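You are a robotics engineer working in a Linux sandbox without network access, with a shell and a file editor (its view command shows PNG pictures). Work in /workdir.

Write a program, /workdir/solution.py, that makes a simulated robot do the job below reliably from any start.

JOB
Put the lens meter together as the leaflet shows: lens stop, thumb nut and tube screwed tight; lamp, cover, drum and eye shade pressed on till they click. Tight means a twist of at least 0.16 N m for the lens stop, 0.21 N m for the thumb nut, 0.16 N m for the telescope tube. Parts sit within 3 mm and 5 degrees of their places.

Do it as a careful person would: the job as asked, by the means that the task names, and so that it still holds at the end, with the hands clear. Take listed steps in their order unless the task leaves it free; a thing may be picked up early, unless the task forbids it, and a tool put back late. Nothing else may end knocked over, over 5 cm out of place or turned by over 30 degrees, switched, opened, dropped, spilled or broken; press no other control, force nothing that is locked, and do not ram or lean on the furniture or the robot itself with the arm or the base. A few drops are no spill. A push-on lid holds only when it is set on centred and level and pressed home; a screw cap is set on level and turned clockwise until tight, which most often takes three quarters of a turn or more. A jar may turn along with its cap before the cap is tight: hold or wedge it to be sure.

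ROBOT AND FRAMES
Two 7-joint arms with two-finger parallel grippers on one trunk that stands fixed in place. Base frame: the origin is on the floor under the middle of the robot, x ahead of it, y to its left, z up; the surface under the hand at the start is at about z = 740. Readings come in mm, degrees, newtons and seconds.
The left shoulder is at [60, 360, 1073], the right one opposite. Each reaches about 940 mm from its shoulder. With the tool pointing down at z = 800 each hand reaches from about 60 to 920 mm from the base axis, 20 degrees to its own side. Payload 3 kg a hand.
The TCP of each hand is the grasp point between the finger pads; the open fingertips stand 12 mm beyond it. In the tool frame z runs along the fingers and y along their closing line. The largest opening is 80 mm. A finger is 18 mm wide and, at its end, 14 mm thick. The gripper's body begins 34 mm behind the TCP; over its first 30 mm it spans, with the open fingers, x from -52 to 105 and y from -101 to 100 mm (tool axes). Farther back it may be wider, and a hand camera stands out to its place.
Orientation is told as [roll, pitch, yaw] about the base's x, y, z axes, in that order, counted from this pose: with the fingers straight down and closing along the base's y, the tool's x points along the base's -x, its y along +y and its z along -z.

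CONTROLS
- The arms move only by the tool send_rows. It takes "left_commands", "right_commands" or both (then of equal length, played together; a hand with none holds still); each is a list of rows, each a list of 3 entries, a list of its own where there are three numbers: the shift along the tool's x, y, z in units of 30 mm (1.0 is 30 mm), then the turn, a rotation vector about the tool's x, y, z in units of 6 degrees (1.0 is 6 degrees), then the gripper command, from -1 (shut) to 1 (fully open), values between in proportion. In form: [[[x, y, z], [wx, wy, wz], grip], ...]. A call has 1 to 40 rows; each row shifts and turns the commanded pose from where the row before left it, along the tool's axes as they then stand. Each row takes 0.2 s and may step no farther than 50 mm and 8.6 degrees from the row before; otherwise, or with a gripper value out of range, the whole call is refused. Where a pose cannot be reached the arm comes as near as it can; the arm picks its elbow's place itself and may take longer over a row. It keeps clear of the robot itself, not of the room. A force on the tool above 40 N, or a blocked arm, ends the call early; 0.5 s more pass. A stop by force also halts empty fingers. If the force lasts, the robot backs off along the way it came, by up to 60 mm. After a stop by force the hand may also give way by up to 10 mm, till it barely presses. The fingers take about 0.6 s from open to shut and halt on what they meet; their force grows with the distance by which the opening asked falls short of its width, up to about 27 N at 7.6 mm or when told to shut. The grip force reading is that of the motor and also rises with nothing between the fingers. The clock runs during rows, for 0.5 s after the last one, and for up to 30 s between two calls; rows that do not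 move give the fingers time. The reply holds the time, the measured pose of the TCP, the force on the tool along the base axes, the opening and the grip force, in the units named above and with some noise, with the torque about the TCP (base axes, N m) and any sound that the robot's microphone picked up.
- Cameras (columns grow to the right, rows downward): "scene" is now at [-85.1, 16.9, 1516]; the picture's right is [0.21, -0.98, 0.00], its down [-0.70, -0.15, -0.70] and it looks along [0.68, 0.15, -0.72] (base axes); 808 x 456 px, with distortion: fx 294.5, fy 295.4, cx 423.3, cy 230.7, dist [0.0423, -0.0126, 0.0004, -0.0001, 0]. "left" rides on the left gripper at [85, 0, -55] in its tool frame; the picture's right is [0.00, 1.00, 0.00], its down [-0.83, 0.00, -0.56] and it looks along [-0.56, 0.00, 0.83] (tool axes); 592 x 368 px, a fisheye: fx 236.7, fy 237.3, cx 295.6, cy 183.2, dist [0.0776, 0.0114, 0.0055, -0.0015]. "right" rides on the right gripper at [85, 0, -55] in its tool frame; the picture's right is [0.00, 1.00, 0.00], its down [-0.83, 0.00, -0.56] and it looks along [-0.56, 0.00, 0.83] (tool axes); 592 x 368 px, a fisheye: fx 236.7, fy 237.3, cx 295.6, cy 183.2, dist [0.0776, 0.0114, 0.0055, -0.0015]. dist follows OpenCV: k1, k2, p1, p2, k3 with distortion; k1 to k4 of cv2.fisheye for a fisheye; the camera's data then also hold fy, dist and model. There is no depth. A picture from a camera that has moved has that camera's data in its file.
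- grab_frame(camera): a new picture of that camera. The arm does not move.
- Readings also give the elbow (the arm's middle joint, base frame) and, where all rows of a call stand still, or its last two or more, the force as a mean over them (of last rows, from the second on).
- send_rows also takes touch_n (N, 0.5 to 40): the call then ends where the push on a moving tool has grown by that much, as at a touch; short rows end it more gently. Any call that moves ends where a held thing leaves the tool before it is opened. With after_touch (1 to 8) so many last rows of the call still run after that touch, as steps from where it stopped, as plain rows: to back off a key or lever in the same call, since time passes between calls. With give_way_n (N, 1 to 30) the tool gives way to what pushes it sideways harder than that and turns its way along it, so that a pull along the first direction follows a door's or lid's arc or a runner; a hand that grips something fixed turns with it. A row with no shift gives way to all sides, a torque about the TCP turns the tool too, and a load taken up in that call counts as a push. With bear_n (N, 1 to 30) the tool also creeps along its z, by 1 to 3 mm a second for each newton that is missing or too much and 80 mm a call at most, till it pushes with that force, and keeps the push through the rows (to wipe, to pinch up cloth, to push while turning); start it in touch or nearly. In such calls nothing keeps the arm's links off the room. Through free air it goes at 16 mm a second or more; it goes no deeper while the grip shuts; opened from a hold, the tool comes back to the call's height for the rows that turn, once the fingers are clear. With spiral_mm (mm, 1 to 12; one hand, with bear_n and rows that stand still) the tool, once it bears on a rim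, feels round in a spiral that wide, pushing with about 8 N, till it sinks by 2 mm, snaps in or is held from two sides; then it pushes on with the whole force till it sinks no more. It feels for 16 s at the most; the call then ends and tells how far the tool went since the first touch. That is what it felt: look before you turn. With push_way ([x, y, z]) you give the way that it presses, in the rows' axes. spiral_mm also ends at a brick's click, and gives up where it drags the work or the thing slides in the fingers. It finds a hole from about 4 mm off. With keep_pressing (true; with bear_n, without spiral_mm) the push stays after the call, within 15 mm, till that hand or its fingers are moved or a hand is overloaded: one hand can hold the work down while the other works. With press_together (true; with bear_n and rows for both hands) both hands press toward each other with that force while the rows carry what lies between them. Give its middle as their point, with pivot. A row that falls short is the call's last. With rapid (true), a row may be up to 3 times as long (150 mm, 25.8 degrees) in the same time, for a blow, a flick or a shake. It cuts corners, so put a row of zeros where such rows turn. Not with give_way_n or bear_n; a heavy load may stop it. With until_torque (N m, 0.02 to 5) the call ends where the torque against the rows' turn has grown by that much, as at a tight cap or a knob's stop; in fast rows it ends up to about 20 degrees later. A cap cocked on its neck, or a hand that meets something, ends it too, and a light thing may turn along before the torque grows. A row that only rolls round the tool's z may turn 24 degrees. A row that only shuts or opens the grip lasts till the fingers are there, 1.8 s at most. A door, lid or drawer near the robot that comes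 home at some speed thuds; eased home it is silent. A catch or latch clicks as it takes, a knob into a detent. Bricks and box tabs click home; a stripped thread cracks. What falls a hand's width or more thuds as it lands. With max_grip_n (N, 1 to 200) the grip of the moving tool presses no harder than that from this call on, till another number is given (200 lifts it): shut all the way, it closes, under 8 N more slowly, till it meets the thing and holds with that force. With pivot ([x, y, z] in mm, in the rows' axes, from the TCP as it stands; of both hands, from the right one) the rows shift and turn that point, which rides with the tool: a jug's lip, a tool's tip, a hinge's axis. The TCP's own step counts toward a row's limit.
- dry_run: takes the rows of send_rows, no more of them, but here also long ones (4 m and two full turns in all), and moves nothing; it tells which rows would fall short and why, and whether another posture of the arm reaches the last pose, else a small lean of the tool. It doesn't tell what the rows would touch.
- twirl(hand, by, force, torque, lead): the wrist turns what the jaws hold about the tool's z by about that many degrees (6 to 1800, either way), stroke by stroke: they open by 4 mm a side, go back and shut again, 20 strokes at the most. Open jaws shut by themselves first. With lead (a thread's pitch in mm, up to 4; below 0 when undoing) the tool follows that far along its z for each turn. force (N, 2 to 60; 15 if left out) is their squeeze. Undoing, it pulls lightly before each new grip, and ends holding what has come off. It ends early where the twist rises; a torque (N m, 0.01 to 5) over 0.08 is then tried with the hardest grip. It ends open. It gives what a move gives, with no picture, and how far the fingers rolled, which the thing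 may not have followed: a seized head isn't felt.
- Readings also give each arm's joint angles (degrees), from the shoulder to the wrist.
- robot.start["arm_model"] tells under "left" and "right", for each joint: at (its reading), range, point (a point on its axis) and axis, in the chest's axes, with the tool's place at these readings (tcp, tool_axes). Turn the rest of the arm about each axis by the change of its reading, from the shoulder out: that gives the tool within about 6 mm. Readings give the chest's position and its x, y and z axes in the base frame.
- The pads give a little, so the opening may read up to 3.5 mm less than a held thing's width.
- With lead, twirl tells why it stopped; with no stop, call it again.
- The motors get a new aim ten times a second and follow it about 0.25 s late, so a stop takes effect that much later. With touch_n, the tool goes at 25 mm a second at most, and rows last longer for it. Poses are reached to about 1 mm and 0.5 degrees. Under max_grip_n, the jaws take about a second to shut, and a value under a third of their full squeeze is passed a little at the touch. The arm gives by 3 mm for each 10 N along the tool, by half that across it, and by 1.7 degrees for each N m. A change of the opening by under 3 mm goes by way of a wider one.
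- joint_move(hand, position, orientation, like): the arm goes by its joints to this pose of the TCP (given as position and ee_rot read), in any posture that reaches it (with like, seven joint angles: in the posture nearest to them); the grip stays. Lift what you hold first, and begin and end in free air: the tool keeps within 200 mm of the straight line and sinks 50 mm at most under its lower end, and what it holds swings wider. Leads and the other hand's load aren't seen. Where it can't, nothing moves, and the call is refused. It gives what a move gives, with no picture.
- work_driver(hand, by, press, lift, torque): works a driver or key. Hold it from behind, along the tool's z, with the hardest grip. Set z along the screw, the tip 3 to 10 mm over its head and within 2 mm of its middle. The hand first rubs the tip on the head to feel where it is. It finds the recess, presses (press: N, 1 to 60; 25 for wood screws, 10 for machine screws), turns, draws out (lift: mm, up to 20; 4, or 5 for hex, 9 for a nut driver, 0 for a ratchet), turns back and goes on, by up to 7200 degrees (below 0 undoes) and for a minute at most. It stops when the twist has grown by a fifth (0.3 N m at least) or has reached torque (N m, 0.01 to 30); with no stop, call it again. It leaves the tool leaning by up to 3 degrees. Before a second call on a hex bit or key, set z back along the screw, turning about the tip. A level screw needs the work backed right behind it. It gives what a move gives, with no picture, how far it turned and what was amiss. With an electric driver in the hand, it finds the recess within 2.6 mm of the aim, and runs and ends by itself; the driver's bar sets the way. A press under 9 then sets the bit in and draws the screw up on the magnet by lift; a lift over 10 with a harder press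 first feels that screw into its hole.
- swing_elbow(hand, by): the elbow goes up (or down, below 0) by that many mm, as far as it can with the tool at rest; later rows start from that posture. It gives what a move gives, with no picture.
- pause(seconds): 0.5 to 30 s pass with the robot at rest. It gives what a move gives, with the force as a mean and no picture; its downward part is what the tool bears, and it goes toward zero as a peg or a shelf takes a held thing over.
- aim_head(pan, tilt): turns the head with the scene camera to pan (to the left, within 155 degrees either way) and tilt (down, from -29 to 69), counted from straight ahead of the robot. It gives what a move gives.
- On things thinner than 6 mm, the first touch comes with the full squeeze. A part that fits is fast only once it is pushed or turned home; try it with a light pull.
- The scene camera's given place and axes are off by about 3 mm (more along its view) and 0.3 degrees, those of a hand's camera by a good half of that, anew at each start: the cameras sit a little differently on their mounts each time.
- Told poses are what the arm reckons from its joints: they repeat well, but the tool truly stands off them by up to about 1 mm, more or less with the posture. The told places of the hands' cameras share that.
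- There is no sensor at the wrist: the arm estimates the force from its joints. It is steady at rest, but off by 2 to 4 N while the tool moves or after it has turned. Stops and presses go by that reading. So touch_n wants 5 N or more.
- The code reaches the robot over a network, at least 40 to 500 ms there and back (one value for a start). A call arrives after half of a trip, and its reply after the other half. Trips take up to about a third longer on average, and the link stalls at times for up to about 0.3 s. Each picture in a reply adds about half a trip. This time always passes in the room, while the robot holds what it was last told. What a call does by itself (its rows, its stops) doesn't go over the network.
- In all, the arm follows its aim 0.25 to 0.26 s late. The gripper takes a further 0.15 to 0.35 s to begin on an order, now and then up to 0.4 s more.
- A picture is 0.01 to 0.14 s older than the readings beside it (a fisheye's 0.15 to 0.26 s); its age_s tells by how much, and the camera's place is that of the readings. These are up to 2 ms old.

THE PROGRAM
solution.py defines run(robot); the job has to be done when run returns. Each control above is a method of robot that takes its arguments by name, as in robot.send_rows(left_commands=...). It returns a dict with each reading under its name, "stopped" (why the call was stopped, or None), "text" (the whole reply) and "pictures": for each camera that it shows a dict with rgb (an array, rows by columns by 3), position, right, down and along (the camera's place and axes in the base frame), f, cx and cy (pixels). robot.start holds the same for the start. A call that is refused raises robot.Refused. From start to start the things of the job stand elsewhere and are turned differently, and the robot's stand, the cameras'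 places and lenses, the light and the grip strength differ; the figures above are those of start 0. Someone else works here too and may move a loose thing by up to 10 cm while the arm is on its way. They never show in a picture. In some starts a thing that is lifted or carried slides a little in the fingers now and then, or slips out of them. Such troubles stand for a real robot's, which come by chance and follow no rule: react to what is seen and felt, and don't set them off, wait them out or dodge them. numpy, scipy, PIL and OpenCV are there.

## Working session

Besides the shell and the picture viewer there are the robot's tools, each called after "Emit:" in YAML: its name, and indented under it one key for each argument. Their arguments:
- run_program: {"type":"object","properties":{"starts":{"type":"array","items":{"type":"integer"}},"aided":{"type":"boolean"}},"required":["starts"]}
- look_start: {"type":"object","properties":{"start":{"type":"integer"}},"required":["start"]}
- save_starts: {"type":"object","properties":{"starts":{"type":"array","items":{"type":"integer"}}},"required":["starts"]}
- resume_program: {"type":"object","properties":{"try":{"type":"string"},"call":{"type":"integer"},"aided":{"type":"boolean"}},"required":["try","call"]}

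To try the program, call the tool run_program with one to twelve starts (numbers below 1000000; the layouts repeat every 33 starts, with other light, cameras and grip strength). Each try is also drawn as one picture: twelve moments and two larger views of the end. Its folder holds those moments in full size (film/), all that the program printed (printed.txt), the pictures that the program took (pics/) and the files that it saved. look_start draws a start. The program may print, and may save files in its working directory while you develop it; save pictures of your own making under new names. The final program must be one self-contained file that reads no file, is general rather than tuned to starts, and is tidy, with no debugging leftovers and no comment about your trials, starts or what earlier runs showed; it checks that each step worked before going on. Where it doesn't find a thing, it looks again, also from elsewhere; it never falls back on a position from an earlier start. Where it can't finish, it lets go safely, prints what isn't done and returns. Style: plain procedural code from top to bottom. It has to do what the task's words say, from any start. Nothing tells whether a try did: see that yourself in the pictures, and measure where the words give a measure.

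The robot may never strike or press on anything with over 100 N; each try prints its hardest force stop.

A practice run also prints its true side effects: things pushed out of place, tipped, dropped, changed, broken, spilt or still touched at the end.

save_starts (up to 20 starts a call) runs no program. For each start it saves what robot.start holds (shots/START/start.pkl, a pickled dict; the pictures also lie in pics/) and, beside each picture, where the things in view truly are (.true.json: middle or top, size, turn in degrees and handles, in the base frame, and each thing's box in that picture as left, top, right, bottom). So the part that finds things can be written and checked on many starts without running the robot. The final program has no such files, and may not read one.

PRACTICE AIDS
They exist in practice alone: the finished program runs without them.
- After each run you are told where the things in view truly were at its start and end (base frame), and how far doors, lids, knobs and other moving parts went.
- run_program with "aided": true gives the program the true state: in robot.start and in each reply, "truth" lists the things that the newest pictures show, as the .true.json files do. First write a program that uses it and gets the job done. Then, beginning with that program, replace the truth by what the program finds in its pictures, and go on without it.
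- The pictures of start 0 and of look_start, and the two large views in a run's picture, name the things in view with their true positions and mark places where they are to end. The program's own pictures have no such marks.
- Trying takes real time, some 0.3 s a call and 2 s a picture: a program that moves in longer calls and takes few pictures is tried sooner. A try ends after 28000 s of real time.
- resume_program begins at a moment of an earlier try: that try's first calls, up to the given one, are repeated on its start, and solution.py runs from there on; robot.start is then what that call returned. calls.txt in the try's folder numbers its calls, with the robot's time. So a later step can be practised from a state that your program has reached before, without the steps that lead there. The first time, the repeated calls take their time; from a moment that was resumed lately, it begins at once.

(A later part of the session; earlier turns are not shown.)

```bash
cd /workdir && cat src/e_move.py src/f_plan.py
```

```text
# ---------------------------------------------------------------- moving

HANDS = ("left", "right")


class Setback(Exception):
    """A step went otherwise than planned."""


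def call(control, **arguments):
    try:
        reply = getattr(NOW["robot"], control)(**arguments)
    except NOW["robot"].Refused as refusal:
        raise Setback(f"the robot refused a move ({refusal})") from refusal
    NOW["reading"] = reply
    NOW["heard"] += " " + str(reply.get("heard", ""))
    note_reply(control, arguments, reply)  #dbg
    return reply


def reading(hand, what):
    return np.array(NOW["reading"][f"{hand}_{what}"], float)


def tool(hand):
    pose = shift(*reading(hand, "position"))
    pose[:3, :3] = Rotation.from_euler("xyz", reading(hand, "ee_rot"), degrees=True).as_matrix()
    return pose @ DOWN


def look(hand):
    picture = NOW["robot"].grab_frame(camera=hand)["pictures"][hand]
    view = make_view(hand, picture, tool(hand), float(reading(hand, "gripper_width")))
    note_view(view)  #dbg
    return view


def way(start, end, shares, spin=0.0):
    """Poses at shares of the straight way between two; of the turn, spin goes about the vertical."""
    rest = turn_of(inverse(start) @ turn(z=-spin) @ end)
    poses = np.array([turn(z=spin * share) @ start @ turn(*rest * share) for share in shares])
    poses[:, :3, 3] = start[:3, 3] + np.outer(shares, (end - start)[:3, 3])
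    return poses


def eased(start, end, spin=0.0):
    """A way, cut into rows, that starts and ends gently."""
    distance = apart(start, end)[0]
    angle = np.hypot(spin, apart(start, turn(z=-spin) @ end)[1])
    count = int(np.ceil(max(distance / 30, angle / 5, 0.55 * np.sqrt(distance), 1)))
    return list(way(start, end, (1 - np.cos(np.pi * np.arange(1, count + 1) / count)) / 2, spin))


def rows_through(hand, poses):
    steps = [inverse(one) @ two for one, two in zip([NOW["aim"][hand], *poses], poses)]
    grip = float(np.clip(NOW["opening"][hand] / 40 - 1, -1, 1))
    return [[(step[:3, 3] / 30).tolist(), (turn_of(step) / 6).tolist(), grip] for step in steps]


def play(hand, poses, **options):
    """Send the tool through the poses, one a row; give why it stopped early, if it did."""
    for first in range(0, len(poses), 40):
        some = poses[first:first + 40]
        stopped = call("send_rows", **{f"{hand}_commands": rows_through(hand, some)}, **options)["stopped"]
        NOW["aim"][hand] = tool(hand) if stopped else some[-1]
        if NOW["load"] and abs(reading(hand, "gripper_width") - NOW["load"]["width"]) > 4:
            raise Setback(f"the {NOW['load']['kind']} slipped")
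        if stopped:
            return stopped
    return None


def follow(hand, poses):
    """Move through free air, where the measured pose also tells where the commanded one lies."""
    stopped = play(hand, poses + poses[-1:])
    distance, angle = apart(tool(hand), poses[-1])
    note_miss(tool(hand), poses[-1])  #dbg
    NOW["aim"][hand] = way(NOW["aim"][hand], tool(hand), [0.2 if distance < 2 and angle < 1 else 1])[0]
    if stopped:
        play(hand, [shift(*np.clip(reading(hand, "wrist_force") / 2, -15, 15)) @ NOW["aim"][hand]])
    if stopped or distance > 8 or angle > 4:
        NOW["failed"][hand].append(poses[-1])
        raise Setback(f"the {hand} hand did not get where it was sent")


def push(hand, depth, force, step=2.0):
    """Go straight down (or up, below 0) by up to depth, till the push has grown by the force; tell whether it did."""
    start, count = NOW["aim"][hand], int(abs(depth) / step) + 1
    stopped = play(hand, [shift(z=-depth * (i + 1) / count) @ start for i in range(count)], touch_n=force)
    if stopped and "line" in stopped:
        NOW["aim"][hand] = shift(z=tool(hand)[2, 3] - start[2, 3]) @ start
    return bool(stopped)


def glide(hand, pose):
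    follow(hand, eased(NOW["aim"][hand], pose))


def rise(hand, height):
    """Go straight up into free air, and take the pose reached there for the commanded one."""
    play(hand, eased(NOW["aim"][hand], shift(z=height) @ NOW["aim"][hand]))
    if apart(NOW["aim"][hand], tool(hand))[0] > 1.5:
        NOW["aim"][hand] = tool(hand)


def set_fingers(hand, opening, **options):
    NOW["opening"][hand] = opening
    play(hand, [NOW["aim"][hand]] * 2, **options)


def legs_through(hand, stops):
    """Legs of start, end and spin that lead by the stops, over all that stands there; none if the wall is too near."""
    heights, load = relief()[-1], NOW["load"]
    heights[heights > TABLE_Z + 500] = TABLE_Z
    points = np.vstack([skin(HAND, 12), fingers(80), fingers(20)])
    if load:
        points = np.vstack([points, carry(load["held"], corners(load["kind"]))])
    legs, at = [], NOW["aim"][hand]
    for start, end in zip([at, *stops], stops):
        spin = wound(hand, end) - wound(hand, start)
        path = way(start, end, np.linspace(0, 1, 50), spin)
        behind = [carry(inverse(NOW["mat"]) @ pose, points)[:, 0].max() for pose in path]
        if max(behind) > max(WALL, behind[0]) + 2:
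            return []
        level = (path[:, 2, 3] + sunk(heights, path, points)).max() + 18
        up, over = [shift(z=max(0, level - pose[2, 3])) @ pose for pose in (start, end)]
        legs, at = legs + [(at, up, 0), (up, over, spin)], over
    return legs + [(at, stops[-1], 0)]


def falls_short(hand, legs):
    poses = []
    for start, end, spin in legs:
        poses += list(way(start, end, np.linspace(0, 1, int(abs(spin) / 30) + 3)[1:], spin))
    reply = NOW["robot"].dry_run(**{f"{hand}_commands": rows_through(hand, poses)})
    [note("  dry", v[:200]) for k, v in reply.items() if "short" in k]  #dbg
    return bool(reply.get(f"{hand} hand would fall short"))


def along(legs):
    return [pose for leg in legs for pose in eased(*leg)]


def easy_pose(hand, heading, yaw, reach, height):
    """The tool pointing down, so far out from the shoulder."""
    return shift(*shoulder(hand)[:2], height) @ turn(z=heading) @ shift(reach) @ turn(z=yaw - heading) @ DOWN


def drawn_in(hand, pose, reach, height):
    """An easy pose on the same side as this one, with about the same yaw."""
    heading = side_of(hand) * np.clip(side_of(hand) * bearing(hand, pose), -55, 75)
    middle_yaw = heading - 45 * side_of(hand)
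    return easy_pose(hand, heading, np.clip(wound(hand, pose), middle_yaw - 145, middle_yaw + 145), reach, height)


def move_joints(hand, pose, like):
    turned = Rotation.from_matrix((pose @ DOWN)[:3, :3]).as_euler("xyz", degrees=True)
    call("joint_move", hand=hand, position=pose[:3, 3].tolist(), orientation=turned.tolist(), like=like.tolist())
    NOW["aim"][hand] = tool(hand)


def relax(hand):
    """Make the measured pose the commanded one, so that the hand presses on nothing."""
    with contextlib.suppress(Setback):
        move_joints(hand, tool(hand), reading(hand, "joint angles"))


def unwind(hand):
    """Bring the arm, high over the bench, back to its plain posture."""
    pose = drawn_in(hand, NOW["aim"][hand], 540, 1070)
    play(hand, along(legs_through(hand, [pose])))
    if tool(hand)[2, 3] > 1020:
        move_joints(hand, pose, postures(hand, pose[None])[0][0])


def travel(hand, goal):
    """Go up as far as needed, across and down to the goal; by way of easy poses where the straight way won't do."""
    for attempt in range(2):
        if attempt or abs(reading(hand, "joint angles")[2]) > 80:
            unwind(hand)
        for stops in [], [drawn_in(hand, pose, 620, max(pose[2, 3], 860)) for pose in (NOW["aim"][hand], goal)]:
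            legs = legs_through(hand, [*stops, goal])
            if legs and not falls_short(hand, legs):
                follow(hand, along(legs))
                return
    NOW["failed"][hand].append(goal)
    raise Setback(f"the {hand} hand finds no way")


def parking(hand):
    return easy_pose(hand, 50 * side_of(hand), 5 * side_of(hand), 620, 1040)


def park(hand):
    if apart(NOW["aim"][hand], parking(hand))[0] > 20:
        travel(hand, parking(hand))


def take_turn(hand):
    """Get the other hand out of this one's way."""
    park(HANDS[hand == "left"])
    NOW["hand"] = hand
    NOW["opening"][hand] = 80
# ---------------------------------------------------------------- the leaflet's steps

# The part, its seat in the base's frame, and the height at which it first meets the meter.
STEPS = [
    ("lamp", (0, -7, 52), 65),
    ("battery", (-54, -69, 9), 43),
    ("battery", (-32, -69, 9), 43),
    ("wheel", (0, -7, 40), 77),
    ("cover", (-43, -69, 40), 59),
    ("drum", (-54, -11, 40), 51),
    ("stop", (0, -7, 53), 77),
    ("table", (0, 30, 88), 102),
    ("pad", (58, -42, 40), 45),
    ("arm", (58, 5, 72), 97),
    ("pin", (58, -23, 72), 84),
    ("pin", (58, -42, 72), 84),
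    ("pin", (58, -61, 72), 84),
    ("bridge", (0, 71, 124.5), 167),
    ("nut", (0, 71, 150.5), 167),
    ("tube", (0, -7, 125), 134),
    ("eyepiece", (0, -7, 157), 170),
    ("shade", (0, -7, 183), 189),
]
PRESSED = {"lamp", "cover", "drum", "shade"}

# For each thread: the twist in N m that makes it tight, its length in turns, and the
# grip in N that runs it down.
THREADS = {"stop": (0.16, 3, 10), "nut": (0.21, 6.3, 17), "tube": (0.16, 3, 10)}

# How far over its seat a part is let go: the wheel sinks by itself, a thread is yet to be turned.
LET_GO = {"wheel": 8, "stop": 6, "nut": 8, "tube": 6}

# How far the fingers stand apart to press on a part that has no top in its middle.
STRADDLE = {"wheel": 38, "arm": 13, "bridge": 20, "nut": 14, "tube": 20, "shade": 26}

# Where a part is held: x, y, least and greatest height, the closing line and the width there.
GRIPS = {
    "lamp": [(0, 0, 15, 24, "y", 16)],
    "battery": [(0, 0, 36, 48, "y", 14)],
    "wheel": [(0, 0, 3, 12, "y", 56)],
    "cover": [(x, 0, 7, 23, "y", 29) for x in (0, -18, 18)] + [(0, 0, 7, 23, "x", 53)],
    "drum": [(0, 0, 7, 20, "y", 33)],
    "stop": [(0, 0, 16, 29, "y", 33)],
    "table": [(x, 0, 3, 18, "y", 14) for x in (0, -25, 25, -45, 45, -48, 48)]
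    + [(x, 0, 0, 18, "z", 18) for x in (0, -45, 45)],
    "pad": [(0, y, 6.6, 14, "x", 18) for y in (0, -10, 10)] + [(0, y, 2, 14, "x", 18) for y in (0, -21, 21)]
    + [(0, 0, low, 14, "y", 56) for low in (2, 6.6)],
    "arm": [(0, 0, 2.5, 20, "x", 20), (0, -30, 2.5, 12, "x", 16), (0, -64, 2.5, 12, "x", 16),
            (0, 0, 13.2, 20, "y", 20), (0, -30, 0, 12, "z", 12), (0, -64, 0, 12, "z", 12)],
    "pin": [(0, 0, 13.5, 25.6, "y", 10)],
    "bridge": [(0, 0, 12, 26, "y", 42), (0, -5, 10, 26, "x", 72), (0, -38, 2, 10, "x", 32),
               (0, -78, 2, 10, "x", 40)],
    "tube": [(0, 0, 24, 45, "y", 32)],
    "nut": [(0, 0, 3, 15, "y", 29.5)],
    "eyepiece": [(0, 0, 15.5, 26, "y", 29.6)],
    "shade": [(0, 0, 2.5, 15, "y", 38)],
}
CLOSING = {"x": turn(z=90), "y": np.eye(4), "z": turn(x=90)}

# The hand leans about its closing line by these angles from any side of a part.
LEANS = (0, 8, 16, 24, 32, 41, 49, 58, 66, 74, 82)
SLANTS = list(itertools.product((-20, -13, -6, 0, 6, 13, 20), (-20, 0, 20)))

# ---------------------------------------------------------------- choosing grips


def spins(count):
    return np.array([turn(z=360 * i / count) for i in range(count)])


def upright(pose):
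    return pose[2, 2] > 0.9


def like_poses(kind, pose):
    """The poses in which a part looks as it does in this one, with the same side up."""
    if abs(pose[2, 2]) < 0.9 or kind in LOPSIDED:
        return pose[None]
    return pose @ spins(36 if kind in ROUND else 2)


def grip_cost(kind, grip, hold):
    """A cost that grows as the pads cover less of a hold; infinite if the hand meets the part elsewhere."""
    x, y, low, high, _, width = hold
    across, along, deep = carry(inverse(grip), corners(kind)).T
    if np.any((deep < -31) | ((abs(across) < 10) & (abs(along) > width / 2 + 1) & (deep < 12.5))):
        return np.inf
    across, _, deep = carry(inverse(grip), np.linspace((x, y, low), (x, y, high), 40)).T
    covered = np.mean((abs(across) < 9) & (abs(deep - 2.5) < 9.5)) * (high - low)
    lever = np.linalg.norm(middle(kind)[:2] - [x, y])
    return np.inf if covered < 4 else max(0, 9 - covered) / 2 + lever / 20 + max(0, width - 56) / 8


def grips(kind, source, target, slants=((0, 0),)):
    """The ways to hold a part from above in two poses, as a table of columns.

    "grip" is the tool's pose in the part's frame. "onset" is the same before the fingers shut; it
    differs by a slant, a roll and a swivel, that the part gives in to as it is squeezed.
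    """
    found, leans = [], np.add.outer((0, 90, 180, 270), LEANS).ravel()
    for hold, flip, lean in itertools.product(GRIPS[kind], (0, 180), leans):
        x, y, low, high, closing, width = hold
        centre = shift(x, y, (low + high) / 2)
        facing = CLOSING[closing] @ turn(z=flip) @ turn(y=lean) @ DOWN
        axes = np.array([(pose @ facing)[2, :3] for pose in (source, target)])
        if abs(axes[:, 1]).max() > 0.15 or axes[:, 2].max() > -0.1:
            continue
        tilt = np.degrees(np.arccos(np.minimum(1, -axes[:, 2]))).mean()
        for roll, swivel in slants:
            grip = centre @ facing
            for pose, dip in ((source, (width / 2 + 18) * np.radians(abs(roll))), (target, 0)):
                up = pose[2, :3]
                floor = max((corners(kind) @ up).min() + 1.3 + dip, low if upright(pose) else -np.inf)
                grip = shift(*up * max(0, floor - (carry(grip, [(-9, 0, 12), (9, 0, 12)]) @ up).min())) @ grip
            up = source[2, :3]
            onset = centre @ turn(*up * swivel) @ turn(*np.cross(up, facing[:3, 1]) * roll) @ inverse(centre) @ grip
            cost = grip_cost(kind, grip, hold) + tilt / 13 + np.hypot(roll, swivel) / 4
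            if cost < np.inf:
                found.append((grip, onset, width, cost))
    return dict(zip(("grip", "onset", "width", "cost"), map(np.array, zip(*found))))


def holds(maps, poses, tools, openings):
    """What it costs each hand to have each of the tool poses, given in a part's frame, at each pose of the part."""
    tools = poses.reshape(-1, 4, 4) @ tools[:, None]
    costs = np.zeros((len(HANDS), *tools.shape[:2]))
    for opening in set(openings):
        some = np.broadcast_to((openings == opening)[:, None], tools.shape[:2])
        costs[:, some] = crowding(maps, tools[some], opening)
    free = np.isfinite(costs[0])
    if free.any():
        costs[:, free] += [strain(hand, maps, tools[free]) for hand in HANDS]
    return costs.reshape(*costs.shape[:2], *poses.shape[:2])


def cheapest(choices, costs, count):
    costs = costs.min((0, 2, 3)) + choices["cost"]
    kept = costs.argsort()[:np.clip(np.isfinite(costs).sum(), 1, count)]
    return {name: column[kept] for name, column in choices.items()}


def best_move(kind, maps, sources, targets, onward, slants=((0, 0),)):
    """The cheapest way to take a part from a source to a target, and what it costs from each source.

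    Both are rows of like poses; onward is the cost that remains from each target, or None at the seat.
    """
    choices = grips(kind, sources[0, 0], targets[0, 0], slants)
    if not choices:
        return {"costs": np.full(len(sources), np.inf), "least": 0}
    if len(sources) == 1 < len(targets):
        choices = cheapest(choices, holds(maps, sources, choices["onset"], choices["width"] + 8), 16)
    if len(targets) == 1 < len(sources):
        choices = cheapest(choices, holds(maps, targets, choices["grip"], choices["width"] + 6), 16)
    puts = holds(maps, targets, choices["grip"], choices["width"] + 6) + choices["cost"][:, None, None]
    if onward is not None:
        puts += onward[:, None]
    costs = holds(maps, sources, choices["onset"], choices["width"] + 8) + puts.min((2, 3), keepdims=True)
    costs[int(NOW["hand"] == "left")] += 0.3
    hand, grip, *source = np.unravel_index(costs.argmin(), costs.shape)
    return {"costs": costs.min((0, 1, 3)), "least": puts.min(), "hand": HANDS[hand], "seats": onward is None,
            "from": sources[tuple(source)], "to": targets.reshape(-1, 4, 4)[puts[hand, grip].argmin()],
            **{name: column[grip] for name, column in choices.items()}}


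def free_spots(kind, maps, xs, count):
    """The roomiest places for a part on the lines of the mat with these x."""
    spots = carry(NOW["mat"], lattice(xs, np.arange(-330, 331, 15))).reshape(-1, 3)
    room, tall = [cv2.distanceTransform(np.uint8(maps[0] <= TABLE_Z + height), cv2.DIST_L2, 3)[cells(spots)]
                  for height in (1, 60)]
    room -= np.linalg.norm(corners(kind) - middle(kind), axis=1).max()
    merit = np.minimum(room, 60) / 20 + np.minimum(tall, 150) / 40 - np.where(room < 8, np.inf, 0)
    for hand in HANDS:
        reach = np.linalg.norm(spots - shoulder(hand), axis=1)
        merit -= np.clip(reach - 720, 0, 150) / 100 + np.maximum(520 - reach, 0) / 50
    found = []
    while len(found) < count and np.isfinite(merit.max()):
        found.append(spots[merit.argmax()])
        merit[np.linalg.norm(spots - found[-1], axis=1) < 130] = -np.inf
    return found


def stations(kind, pose, maps):
    """Where a part may be set down on its way, upright first: for each rest, rows of like poses."""
    standing_up, *lying = rests(kind)
    spots, wanted = free_spots(kind, maps, np.arange(-110, 130, 15), 3), [standing_up]
    if not upright(pose):
        spots = spots[:2] + free_spots(kind, maps, [-136], 2)
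        if not grips(kind, pose, standing_up):
            wanted += [rest for rest in lying if grips(kind, rest, standing_up) and grips(kind, rest, pose)]
        wanted.append(max(lying, key=lambda rest: rest[2, :3] @ pose[2, :3]))
    for rest in wanted if spots else []:
        rest = shift(*-carry(rest, middle(kind))[:2]) @ rest
        yaws = spins(36)[:36 // len(like_poses(kind, rest)):2]
        yield np.array([like_poses(kind, shift(*spot) @ yaw @ rest) for spot in spots for yaw in yaws])


def cost_of(move):
    return move["costs"][0]


def plan(part, seat):
    """The best move of a part: to its seat, or to a rest from where it gets there. None if there is none."""
    kind, maps = part["kind"], relief(but=part)
    here = like_poses(kind, part["pose"])[None]
    goals = [(like_poses(kind, NOW["base"] @ shift(*seat) @ shift(z=LET_GO.get(kind, 0)))[None], None)]
    best = best_move(kind, maps, here, *goals[0])
    if not cost_of(best) < min(best["least"] + 5, 25):
        for there in stations(kind, part["pose"], maps):
            goals.append((there, 3 + np.min([best_move(kind, maps, there, *goal)["costs"] for goal in goals], 0)))
            best = min(best, best_move(kind, maps, here, *goals[-1]), key=cost_of)
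    if cost_of(best) > 20:
        best = min([best] + [best_move(kind, maps, here, *goal, SLANTS) for goal in (goals[0], goals[-1])], key=cost_of)
    return best if cost_of(best) < np.inf else None
```

```bash
cd /workdir && cat src/g_survey.py src/h_job.py
```

```text
# ---------------------------------------------------------------- looking over the bench

# Spots of the mat, from left to right, over which a hand takes its first and its further pictures.
FIRST_SPOTS = [(-85, 270), (40, 200), (-85, 0), (40, -200), (-85, -290)]
FURTHER_SPOTS = [(0, 460), (-170, 330), (230, 230), (-170, 0), (170, 0), (120, -230), (-170, -330), (50, -480)]


def wake(robot):
    """Note how the robot stands; give the views that it starts with."""
    start = robot.start
    chest = shift(*start["chest position"])
    chest[:3, :3] = np.array(start["chest axes"]).T
    NOW.update(robot=robot, reading=start, chest=chest, creases={}, cast={}, hand="left", load=None, heard="",
               base=None, loose=[], fitted=[], undone=[], opening={hand: 80 for hand in HANDS},
               failed={hand: [] for hand in HANDS})
    NOW["aim"] = {hand: tool(hand) for hand in HANDS}
    NOW["arms"] = {hand: dict(start["arm_model"][hand], tool=inverse(chest) @ tool(hand)) for hand in HANDS}
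    views = [make_view(name, picture, NOW["aim"].get(name, told_pose(picture)), 80)
             for name, picture in start["pictures"].items()]
    NOW["mount"] = {view["name"]: inverse(view["tool"]) @ told_pose(view) for view in views}
    return views


def head_views():
    """Pictures from the head to both sides, with the hands out of the way."""
    views = []
    for hand in HANDS:
        glide(hand, parking(hand))
    for pan in (30, -30, 0):
        call("aim_head", pan=pan, tilt=45)
        picture = NOW["robot"].grab_frame(camera="scene")["pictures"]["scene"]
        views.append(make_view("scene", picture, told_pose(picture), 80))
    return views


def views_from(stands):
    """A picture from each of the hands and tool poses that can be reached."""
    views = []
    for hand, pose in stands:
        try:
            take_turn(hand)
            travel(hand, pose)
            views.append(look(hand))
        except Setback as setback:
            print(f"Setback: {setback}.")
            note("VIEW SETBACK", setback)  #dbg
            rise(hand, 40)
    return views


def overview():
    poses = [shift(*carry(NOW["mat"], (*spot, 250))) @ DOWN for spot in FIRST_SPOTS]
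    lefts = np.clip(sum(pose[1, 3] > 0 for pose in poses), 1, len(poses) - 1)
    lifts = np.maximum(0, sunk(relief()[-1], np.array(poses), fingers(80)) + 30)
    return views_from((HANDS[int(i >= lefts)], shift(z=lifts[i]) @ pose) for i, pose in enumerate(poses))


def viewpoints(point, height, count):
    """Hands and tool poses, at least so high over a point, that show it from different sides."""
    maps, screens = relief(), standing()
    leans, lifts, yaws = np.array(list(itertools.product((0, -20, 20), (0, 50, 110), range(0, 360, 20)))).T
    poses = np.array([shift(*point) @ turn(z=yaw) @ turn(y=-lean) @ shift(z=height + lift) @ DOWN
                      for lean, lift, yaw in zip(leans, lifts, yaws)])
    rays = unit((poses @ NOW["mount"]["left"])[:, :3, 3] - point)
    hidden = np.any([cast(solids, pose, point, rays)[1] >= 0 for solids, pose in screens], 0)
    costs = np.array([trouble(hand, maps, poses, 80) for hand in HANDS])
    costs += 3 * crowding(maps, shift(z=-15) @ poses, 80) + lifts / 40 + abs(leans) / 20 + 30 * hidden
    stands = []
    while len(stands) < count and costs.min() < (20 if stands else 50):
        hand, best = np.unravel_index(costs.argmin(), costs.shape)
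        stands.append((HANDS[hand], poses[best]))
        costs += np.interp(abs(wrapped(yaws - yaws[best])), (0, 40, 100), (30, 6, 0))
        costs[1 - hand] += 4
    return sorted(stands, key=lambda stand: (stand[0], wound(*stand)))


def overlap(kind, pose, other, other_pose):
    """Whether a thing at a pose would stand in another's place."""
    hulls = [cv2.convexHull(np.float32(carry(at, corners(what))[:, :2]))
             for what, at in ((kind, pose), (other, other_pose))]
    return cv2.intersectConvexConvex(*hulls)[0] > 0.4 * min(cv2.contourArea(hull) for hull in hulls)


def taken(kind, pose):
    """Whether a part cannot lie at the pose, for the meter or for the parts already known."""
    on_deck = carry(pose, corners(kind))[:, 2].min() > TABLE_Z + DECK / 2
    x, y, _ = carry(inverse(NOW["base"]) @ pose, middle(kind))
    under = cast(solids_of("base"), np.eye(4), np.array([x, y, 500]), np.array([[0, 0, -1.0]]))[0][0]
    if not (abs(500 - under - DECK) < 1 if on_deck else under == np.inf):
        return True
    return any(overlap(kind, pose, other["kind"], other["pose"]) for other in NOW["loose"])


def wanted():
    """The kinds of the parts that are neither on the meter nor known to lie anywhere."""
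    kinds = [kind for kind, _, _ in STEPS[len(NOW["fitted"]):]]
    for part in NOW["loose"]:
        kinds.remove(part["kind"])
    return kinds


def sightings(views, fallen, within=on_bench):
    """Score, kind and pose of what looks like a wanted part, upright or else fallen, best first."""
    found = []
    for kind in sorted(set(wanted())):
        poses = [shift(z=TABLE_Z) @ rest for rest in rests(kind)[:None if fallen else 1]]
        found += [(score, kind, pose) for score, pose in candidates(views, kind, poses, standing(), within)]
    return sorted(found, key=lambda entry: -entry[0])


def adopt(found, least):
    for score, kind, pose in found:
        if score > least and kind in wanted() and not taken(kind, pose):
            NOW["loose"].append({"kind": kind, "pose": pose})
            note_part("found", score, kind, pose)  #dbg


def inspect(point):
    """Look closely for wanted parts around a point."""
    note("  inspect", point)  #dbg
    views = views_from(viewpoints(point, 100, 3))
    found = sightings(views, True, lambda place: np.linalg.norm((place - point)[:2]) < 70)
    [note_part("     maybe", *f) for f in found[:5]]  #dbg
    adopt(found, 0.45)


def search(views, leads):
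    """Look closely wherever the views hint at a wanted part, and at further leads of kind and pose."""
    visited = []
    found = sightings(views, True)
    [note_part("     lead", *f) for f in found[:5]]  #dbg
    for kind, pose in [entry[1:] for entry in found if entry[0] > 0.33] + leads:
        point = carry(pose, middle(kind))
        if kind in wanted() and not taken(kind, pose) and all(np.linalg.norm(point - old) > 45 for old in visited):
            visited.append(point)
            inspect(point)
        if len(visited) > 5:
            return


def find_base(views):
    found = [] if NOW["base"] is None else [refined(views, "base", NOW["base"], [])]
    if not found or found[0][0] < 0.5:
        found += candidates(views, "base", [shift(z=TABLE_Z)], [])
    score, pose = max(found, key=lambda entry: entry[0], default=(0, None))
    if score < 0.35:
        raise Setback("the meter's base is not in sight")
    NOW["base"] = pose
    note_part("found", score, "base", pose)  #dbg


def take_stock(views):
    """Check where the base and the loose parts are, and search for those that are missing."""
    find_base(views)
    gone = []
    for part in list(NOW["loose"]):
        score, pose = refined(views, part["kind"], part["pose"], standing(but=part), 3)
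        if score < 0.45 or apart(pose, part["pose"])[0] > 5:
            note_part("  gone", score, part["kind"], pose)  #dbg
            gone.append((part["kind"], part["pose"]))
            forget(part)
    search(views, gone)
    if wanted():
        points = carry(NOW["mat"], [(*spot, 20) for spot in FURTHER_SPOTS])
        search(views_from(sorted([stand for point in points for stand in viewpoints(point, 200, 1)],
                                 key=lambda stand: stand[0])), [])
    note("missing", wanted())  #dbg


def survey(views):
    """Find the mat, the base and the parts that stand ready."""
    NOW["mat"] = find_mat(views)
    if NOW["mat"] is None:
        NOW["mat"] = find_mat(head_views())
    if NOW["mat"] is None:
        raise Setback("the work mat is not in sight")
    views = overview()
    if {view["name"] for view in views} != set(HANDS):
        raise Setback("the hands do not get over the mat")
    learn_cast(views)
    for hand in HANDS:
        calibrate([view for view in views if view["name"] == hand])
    NOW["mat"] = fit(SHAPES["mat"], NOW["mat"], views, [20, 20, 0, 0, 0, 3], (8, 5, 3, 2))[0]
    find_base(views)
    adopt(sightings(views, False), 0.5)
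    if wanted():
        take_stock(views)
# ---------------------------------------------------------------- picking up and laying down


def pick(part, move):
    """Find a part exactly, from above and from close by, and take hold of it."""
    hand, kind, width = move["hand"], part["kind"], move["width"]
    screens = standing(but=part)
    take_turn(hand)
    travel(hand, shift(z=100) @ move["from"] @ move["onset"])
    forget(part)
    views = [look(hand)]
    score, pose = refined(views, kind, move["from"], screens)
    note("  above", round(score, 2), (pose - move["from"])[:2, 3])  #dbg
    show(views[-1], kind + " above", [(SHAPES[kind], pose)])  #dbg
    if presence(views[-1:], kind, pose, screens) < 0.38:
        raise Setback(f"the {kind} is not where it was")
    NOW["opening"][hand] = min(80, width + 9)
    clear = carry(pose, corners(kind))[:, 2].max() + 18 - (pose @ move["onset"])[2, 3]
    glide(hand, shift(z=clear) @ pose @ move["onset"])
    views.append(look(hand))
    slack = [3, 3, 0.05, 0, 0, 0 if even(kind, pose) else 5]
    old = pose  #dbg
    pose = fit(SHAPES[kind], pose, views, slack, (4, 3, 2, 1.5), screens=screens)[0]
    note("  near", round(presence(views[-1:], kind, pose, screens), 2), (pose - old)[:2, 3])  #dbg
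    show(views[-1], kind + " near", [(SHAPES[kind], pose)])  #dbg
    if presence(views[-1:], kind, pose, screens) < 0.3:
        raise Setback(f"the {kind} is not where it was")
    glide(hand, shift(z=clear - 2) @ pose @ move["onset"])
    if push(hand, clear - 2, 9, 4) and tool(hand)[2, 3] > (pose @ move["onset"])[2, 3] + 2:
        NOW["failed"][hand].append(tool(hand))
        raise Setback(f"the hand met something on its way to the {kind}")
    set_fingers(hand, 0, max_grip_n=200)
    off, felt = inverse(tool(hand)) @ pose @ move["onset"], float(reading(hand, "gripper_width"))
    note("  width", felt, "off", off[:3, 3], turn_of(off))  #dbg
    if not -5.5 < felt - width < 2:
        NOW["failed"][hand].append(tool(hand))
        set_fingers(hand, max(felt, width) + 8)
        raise Setback(f"the fingers did not shut on the {kind} as meant")
    held = shift(off[0, 3], 0, off[2, 3]) @ turn(y=turn_of(off)[1]) @ inverse(move["grip"])
    NOW["load"] = {"kind": kind, "width": felt, "held": held, "origin": tool(hand)}
    show(look(hand), kind + " held", [(SHAPES[kind], tool(hand) @ held)])  #dbg


def let_go(hand):
    NOW["load"] = None
    relax(hand)
    set_fingers(hand, reading(hand, "gripper_width") + 8)


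def lay_down(hand, pose):
    """Lower what the hand holds onto the bench, with the tool at the pose, and leave it there."""
    travel(hand, shift(z=12) @ pose)
    push(hand, 12.3, 6)
    let_go(hand)
    rise(hand, 50)


# ---------------------------------------------------------------- putting in place


def check_hold(view):
    """See how the part sits in the fingers."""
    load, at = NOW["load"], view["tool"]
    kind, expected = load["kind"], at @ load["held"]
    ray = unit(carry(load["held"], middle(kind)) - NOW["mount"][view["name"]][:3, 3])
    frame = at @ turn(y=np.degrees(np.arctan2(ray[0], ray[2])))
    slack = [2, 0.3, 0.05, 0, 0 if kind in ROUND else 0.5, 0]
    pose, share = fit(SHAPES[kind], expected, [view], slack, (5, 3, 2, 1.5, 1.5), frame)
    wide, ws = fit(SHAPES[kind], expected, [view], [4, 0.3, 2, 0, 6, 0], (9, 6, 4, 3, 2, 1.5, 1.5), frame)  #dbg
    change, wide = inverse(at) @ pose @ inverse(load["held"]), inverse(at) @ wide @ inverse(load["held"])  #dbg
    note("  in hand", round(share, 2), round(presence([view], kind, pose, []), 2), change[:3, 3], turn_of(change)[1].round(1), "wide", round(ws, 2), wide[:3, 3], turn_of(wide)[1].round(1), view["width"])  #dbg
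    show(view, kind + " hold", [(SHAPES[kind], expected)])  #dbg
    if np.any(np.greater(apart(pose, expected), (2, 2))) or presence([view], kind, pose, []) < 0.3:
        raise Setback(f"the {kind} slid in the fingers")
    load["held"] = inverse(at) @ pose


def sight_base(view, screens, point):
    """Correct the base's pose by a close view, most exactly at a point of it."""
    frame, start = NOW["base"] @ shift(*point), NOW["base"]
    for reach in (0, 12, 30):
        if reach:
            start = refined([view], "base", NOW["base"], screens, reach)[1]
        start = shift(z=TABLE_Z - start[2, 3]) @ start
        pose, share = fit(solids_of("base"), start, [view], [3, 3, 1, 0.1, 0.1, 2], (6, 4, 3, 2, 1.5), frame, screens)
        change = inverse(frame) @ pose @ inverse(NOW["base"]) @ frame  #dbg
        note("  base", round(share, 2), change[:3, 3], turn_of(change))  #dbg
        show(view, "base", [*screens, (solids_of("base"), pose)])  #dbg
        if share > 0.5 - reach / 400:
            NOW["base"] = shift(*carry(pose, point)) @ turn(z=yaw_of(pose)) @ shift(*np.negative(point))
            return
    raise Setback("the base is not where it was")


def clicked():
    return NOW["heard"].rfind("snap") > NOW["heard"].rfind("pop")


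def insert(hand, kind, goal):
    """Push the held part down till the tool is at the goal, feeling for the way; tell whether it got there."""
    NOW["heard"] = ""
    push(hand, tool(hand)[2, 3] - goal[2, 3] + (0 if kind == "wheel" else 7), 7)
    note("  down", (tool(hand) - goal)[:3, 3])  #dbg
    if tool(hand)[2, 3] > goal[2, 3] + (0 if kind == "tube" else 5 if kind in PRESSED else 2.4) and not clicked():
        play(hand, [NOW["aim"][hand]] * 5, bear_n=8, spiral_mm=3, push_way=(-goal[2, :3]).tolist())
        relax(hand)
        note("  spiral", (tool(hand) - goal)[:3, 3])  #dbg
    if kind in PRESSED and not clicked() and tool(hand)[2, 3] < goal[2, 3] + 5:
        push(hand, 10, 16, 1.2)
        note("  press", (tool(hand) - goal)[:3, 3])  #dbg
    return clicked() or tool(hand)[2, 3] < goal[2, 3] + 2.7


def put(move, seat, entry):
    """Carry the held part over its seat, set it in and let go."""
    hand, load = move["hand"], NOW["load"]
    kind, seated = load["kind"], inverse(NOW["base"]) @ move["to"]
    clear = entry - seated[2, 3]
    travel(hand, shift(z=clear + 12) @ move["to"] @ inverse(load["held"]))
    for twitch in (0, 1, -1):
        view = look(hand)
        check_hold(view)
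        sight_base(view, [(SHAPES[kind], view["tool"] @ load["held"])], (*seat[:2], entry))
        goal = NOW["base"] @ seated @ turn(z=0.6 * twitch) @ inverse(load["held"])
        glide(hand, shift(z=clear + 2.5) @ goal)
        if insert(hand, kind, goal):
            let_go(hand)
            rise(hand, 40)
            return
        rise(hand, goal[2, 3] + clear + 12 - tool(hand)[2, 3])
        glide(hand, shift(z=clear + 12) @ goal)
    NOW["failed"][hand].append(goal)
    raise Setback(f"the {kind} did not go home")


def tamp(kind, seated, force):
    """Press on a part that sits on the meter with the fingertips; give how far it then stands over its seat."""
    leans = np.repeat(np.arange(-48, 49, 8), 4)
    tips = np.array([shift(z=corners(kind)[:, 2].max()) @ turn(z=90 * i) @ turn(y=lean) @ DOWN
                     @ shift(-9 * np.sign(lean), 0, -12) for i, lean in enumerate(leans)])
    poses, opening = like_poses(kind, NOW["base"] @ seated), STRADDLE.get(kind, 2)
    costs = holds(relief(), poses[None], tips, np.full(len(tips), opening))[:, :, 0] + abs(leans[:, None]) / 13
    costs[int(NOW["hand"] == "left")] += 2
    if costs.min() == np.inf:
        raise Setback(f"there is no room to press on the {kind}")
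    side, tip, pose = np.unravel_index(costs.argmin(), costs.shape)
    hand, goal = HANDS[side], poses[pose] @ tips[tip]
    take_turn(hand)
    NOW["opening"][hand] = opening
    travel(hand, shift(z=40) @ goal)
    push(hand, 44 + 0.3 * force, force)
    relax(hand)
    gap = tool(hand)[2, 3] - goal[2, 3]
    note("  tamp", (tool(hand) - goal)[:3, 3])  #dbg
    rise(hand, 35)
    return gap


# ---------------------------------------------------------------- screwing tight


def stroke_room(kind, seat):
    """The hand that best turns a part on its seat: its pose there in mid stroke, half the stroke, its opening."""
    pose = NOW["base"] @ shift(*seat)
    choices = grips(kind, pose, pose)
    costs = holds(relief(), like_poses(kind, pose)[None], choices["grip"], choices["width"] + 8)[:, :, 0]
    counts = np.arange(2, 18)
    costs = np.array([np.max([np.roll(costs, -i, 2) for i in range(count + 1)], 0) + 30 / count for count in counts])
    costs += 2 * choices["cost"][:, None]
    costs[:, int(NOW["hand"] == "left")] += 2
    if costs.min() == np.inf:
        raise Setback(f"there is no room to turn the {kind}")
    count, hand, grip, first = np.unravel_index(costs.argmin(), costs.shape)
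    half = 5 * counts[count]
    note("  strokes", HANDS[hand], half, "lean", np.degrees(np.arcsin(choices["grip"][grip][2, 0])).round(), "cost", costs.min().round(1))  #dbg
    return HANDS[hand], turn(z=10 * first + half) @ choices["grip"][grip], half, choices["width"][grip] + 8


def swing(hand, grip, axis, yaw, height, step):
    """Turn the tool about a vertical axis, in steps, to a yaw and a height counted from a grip."""
    start = wrapped(yaw_of(NOW["aim"][hand]) - yaw_of(grip)), NOW["aim"][hand][2, 3] - grip[2, 3]
    stages = np.linspace(start, (yaw, height), int(abs(yaw - start[0]) / step) + 2)[1:]
    poses = [shift(z=z) @ spun(grip, axis, angle) for angle, z in stages]
    play(hand, poses + poses[-1:], rapid=True)


def twist(hand, count):
    """The torque about the vertical, as a mean of so many readings."""
    torques = [reading(hand, "wrist_torque")[2]]
    for _ in range(count - 1):
        call("pause", seconds=0.5)
        torques.append(reading(hand, "wrist_torque")[2])
    return np.mean(torques)


def tighten(hand, grip, axis, half, height, opening, need):
    """Turn on in small steps with the hardest grip.

    Give the twist that the part stands up to, and whether its corners forced the fingers apart.
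    """
    yaws = np.arange(min(half, 24), -min(half, 24) - 1, -3)
    swing(hand, grip, axis, yaws[0], height, 20)
    slack = twist(hand, 3)
    set_fingers(hand, 0, max_grip_n=200)
    widths = []
    twists = []  #dbg
    for yaw in yaws[1:]:
        swing(hand, grip, axis, yaw, height, 20)
        widths.append(reading(hand, "gripper_width"))
        twists.append(twist(hand, 1) - slack)  #dbg
        if twist(hand, 1) - slack > need + 0.22 or min(widths[0], widths[-1]) > min(widths) + 0.15:
            break
    wound_up = twist(hand, 4)
    set_fingers(hand, opening)
    felt = wound_up - twist(hand, 4)
    note("  tighten", round(felt, 2), len(twists), round(max(twists), 2), round(np.ptp(widths), 1))  #dbg
    note("     ", np.array(twists), np.array(widths), quiet=True)  #dbg
    return felt, np.ptp(widths) > 0.15


def screw(kind, seat):
    """Run a part down its thread with a light grip, and tighten it; tell whether it is tight."""
    hand, grip, half, opening = stroke_room(kind, seat)
    take_turn(hand)
    travel(hand, NOW["base"] @ shift(*seat) @ shift(z=45) @ grip)
    sight_base(look(hand), [(SHAPES[kind], NOW["base"] @ shift(*seat) @ shift(z=LET_GO[kind]))], seat)
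    grip, axis = NOW["base"] @ shift(*seat) @ grip, carry(NOW["base"], seat)
    need, turns, squeeze = THREADS[kind]
    height, left, twists = LET_GO[kind], 360 * turns + 30, []
    NOW["opening"][hand] = opening
    glide(hand, shift(z=40) @ grip)
    glide(hand, shift(z=height) @ grip)
    for _ in range(10):
        while left > 0:
            stroke = min(left, 2 * half)
            swing(hand, grip, axis, stroke / 2, height, 20)
            set_fingers(hand, 0, max_grip_n=squeeze)
            left, height = left - stroke, max(0, height - LET_GO[kind] / turns * stroke / 360)
            swing(hand, grip, axis, -stroke / 2, height - 0.6, 15)
            set_fingers(hand, opening, max_grip_n=200)
        felt, forced = tighten(hand, grip, axis, half, height, opening, need)
        twists += [felt] if forced else []
        if felt > need + 0.1 or (len(twists) > 2 and max(twists) > need):
            rise(hand, 45)
            return True
        left, squeeze = (45, 200) if forced or felt > need / 2 else (240, THREADS[kind][2])
    rise(hand, 45)
    return False


# ---------------------------------------------------------------- the job


def on_seat(kind, pose):
    """Whether the hand that has just let go of a part sees it at this pose on the meter."""
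    view, screens = look(NOW["hand"]), [(solids_of("base"), NOW["base"])]
    moves = spread(0.7, 3, np.arange(-3, 12.1, 0.5))
    scores, share = match(view, kind, NOW["base"] @ pose, screens, moves)
    note("  seated", round(scores.max(), 2), round(scores[moves[:, 2] < 3].max(), 2), round(share, 2), moves[scores.argmax()])  #dbg
    show(view, kind + " done", [*screens, (SHAPES[kind], NOW["base"] @ pose)])  #dbg
    return not share or scores[moves[:, 2] < 3].max() > max(0.3, scores.max() - 0.04)


def make_sure(kind, seated):
    """See, or else feel, that a part is home; one that is not is to be taken up again."""
    if on_seat(kind, seated) and (clicked() or kind not in PRESSED):
        return
    for force in (14, 22, 30) if kind in PRESSED else (9, 9):
        gap = tamp(kind, seated, force)
        if clicked() if kind in PRESSED else abs(gap) < 3:
            return
        if gap < -3:
            raise Setback(f"the {kind} is not on its seat")
    if kind in THREADS:
        NOW["undone"].append(f"the {kind} stands {gap:.0f} mm over its seat")
        return
    NOW["loose"].append({"kind": kind, "pose": shift(z=max(0, gap)) @ NOW["base"] @ seated})
    raise Setback(f"the {kind} is not home")


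def next_move(kind, seat):
    """The part of a kind that is easiest to bring to the seat, and its move."""
    options = [(part, plan(part, seat)) for part in NOW["loose"] if part["kind"] == kind]
    if not options:
        raise Setback(f"no {kind} is in sight")
    options = [option for option in options if option[1]]
    if not options:
        raise Setback(f"no hand can take the {kind} to its place")
    return min(options, key=lambda option: cost_of(option[1]))


def fit_part(kind, seat, entry):
    for _ in range(5):
        part, move = next_move(kind, seat)
        note_route(kind, move)  #dbg
        pick(part, move)
        if move["seats"]:
            break
        lay_down(move["hand"], move["to"] @ inverse(NOW["load"]["held"]))
        NOW["loose"].append({"kind": kind, "pose": move["to"]})
    else:
        raise Setback(f"no grip was found that takes the {kind} to its place")
    seated = shift(z=-LET_GO.get(kind, 0)) @ inverse(NOW["base"]) @ move["to"]
    put(move, seat, entry)
    tight = kind not in THREADS or screw(kind, seat)
    make_sure(kind, seated)
    if not tight:
        NOW["undone"].append(f"the {kind} is not felt to be tight")
    NOW["fitted"].append((kind, seat))


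def recover():
    """Lay back what the hand still holds, and get it clear."""
    hand, load = NOW["hand"], NOW["load"]
    width = float(reading(hand, "gripper_width"))
    if load and width > 2:
        load["width"] = width
        try:
            lay_down(hand, load["origin"])
        except Setback:
            push(hand, tool(hand)[2, 3] - TABLE_Z - 14, 7, 4)
            let_go(hand)
    else:
        NOW["load"], NOW["opening"][hand] = None, width
    rise(hand, 50)


def assemble():
    for kind, seat, entry in STEPS[len(NOW["fitted"]):]:
        checkpoint(kind)  #dbg
        for attempt in range(7):
            try:
                if attempt:
                    checkpoint("stock")  #dbg
                    take_stock(overview())
                fit_part(kind, seat, entry)
                break
            except Setback as setback:
                print(f"Setback: {setback}.")
                note("SETBACK", DEV["n"], setback)  #dbg
                recover()
        else:
            raise Setback(f"the {kind} could not be fitted")


def run(robot):
    try:
        if not resumed(robot):  #dbg
            survey(wake(robot))
        assemble()
    except Setback as setback:
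        print(f"Stopped: {setback}.")
    for hand in HANDS if NOW["mat"] is not None else ():
        with contextlib.suppress(Setback):
            park(hand)
    missing = [f"the {kind} is not fitted" for kind, _, _ in STEPS[len(NOW["fitted"]):]]
    print("Not done: " + "; ".join(NOW["undone"] + missing) + "." if NOW["undone"] + missing else "All done.")
    note("RESULT", NOW["undone"], len(missing))  #dbg
    final_look()  #dbg
```

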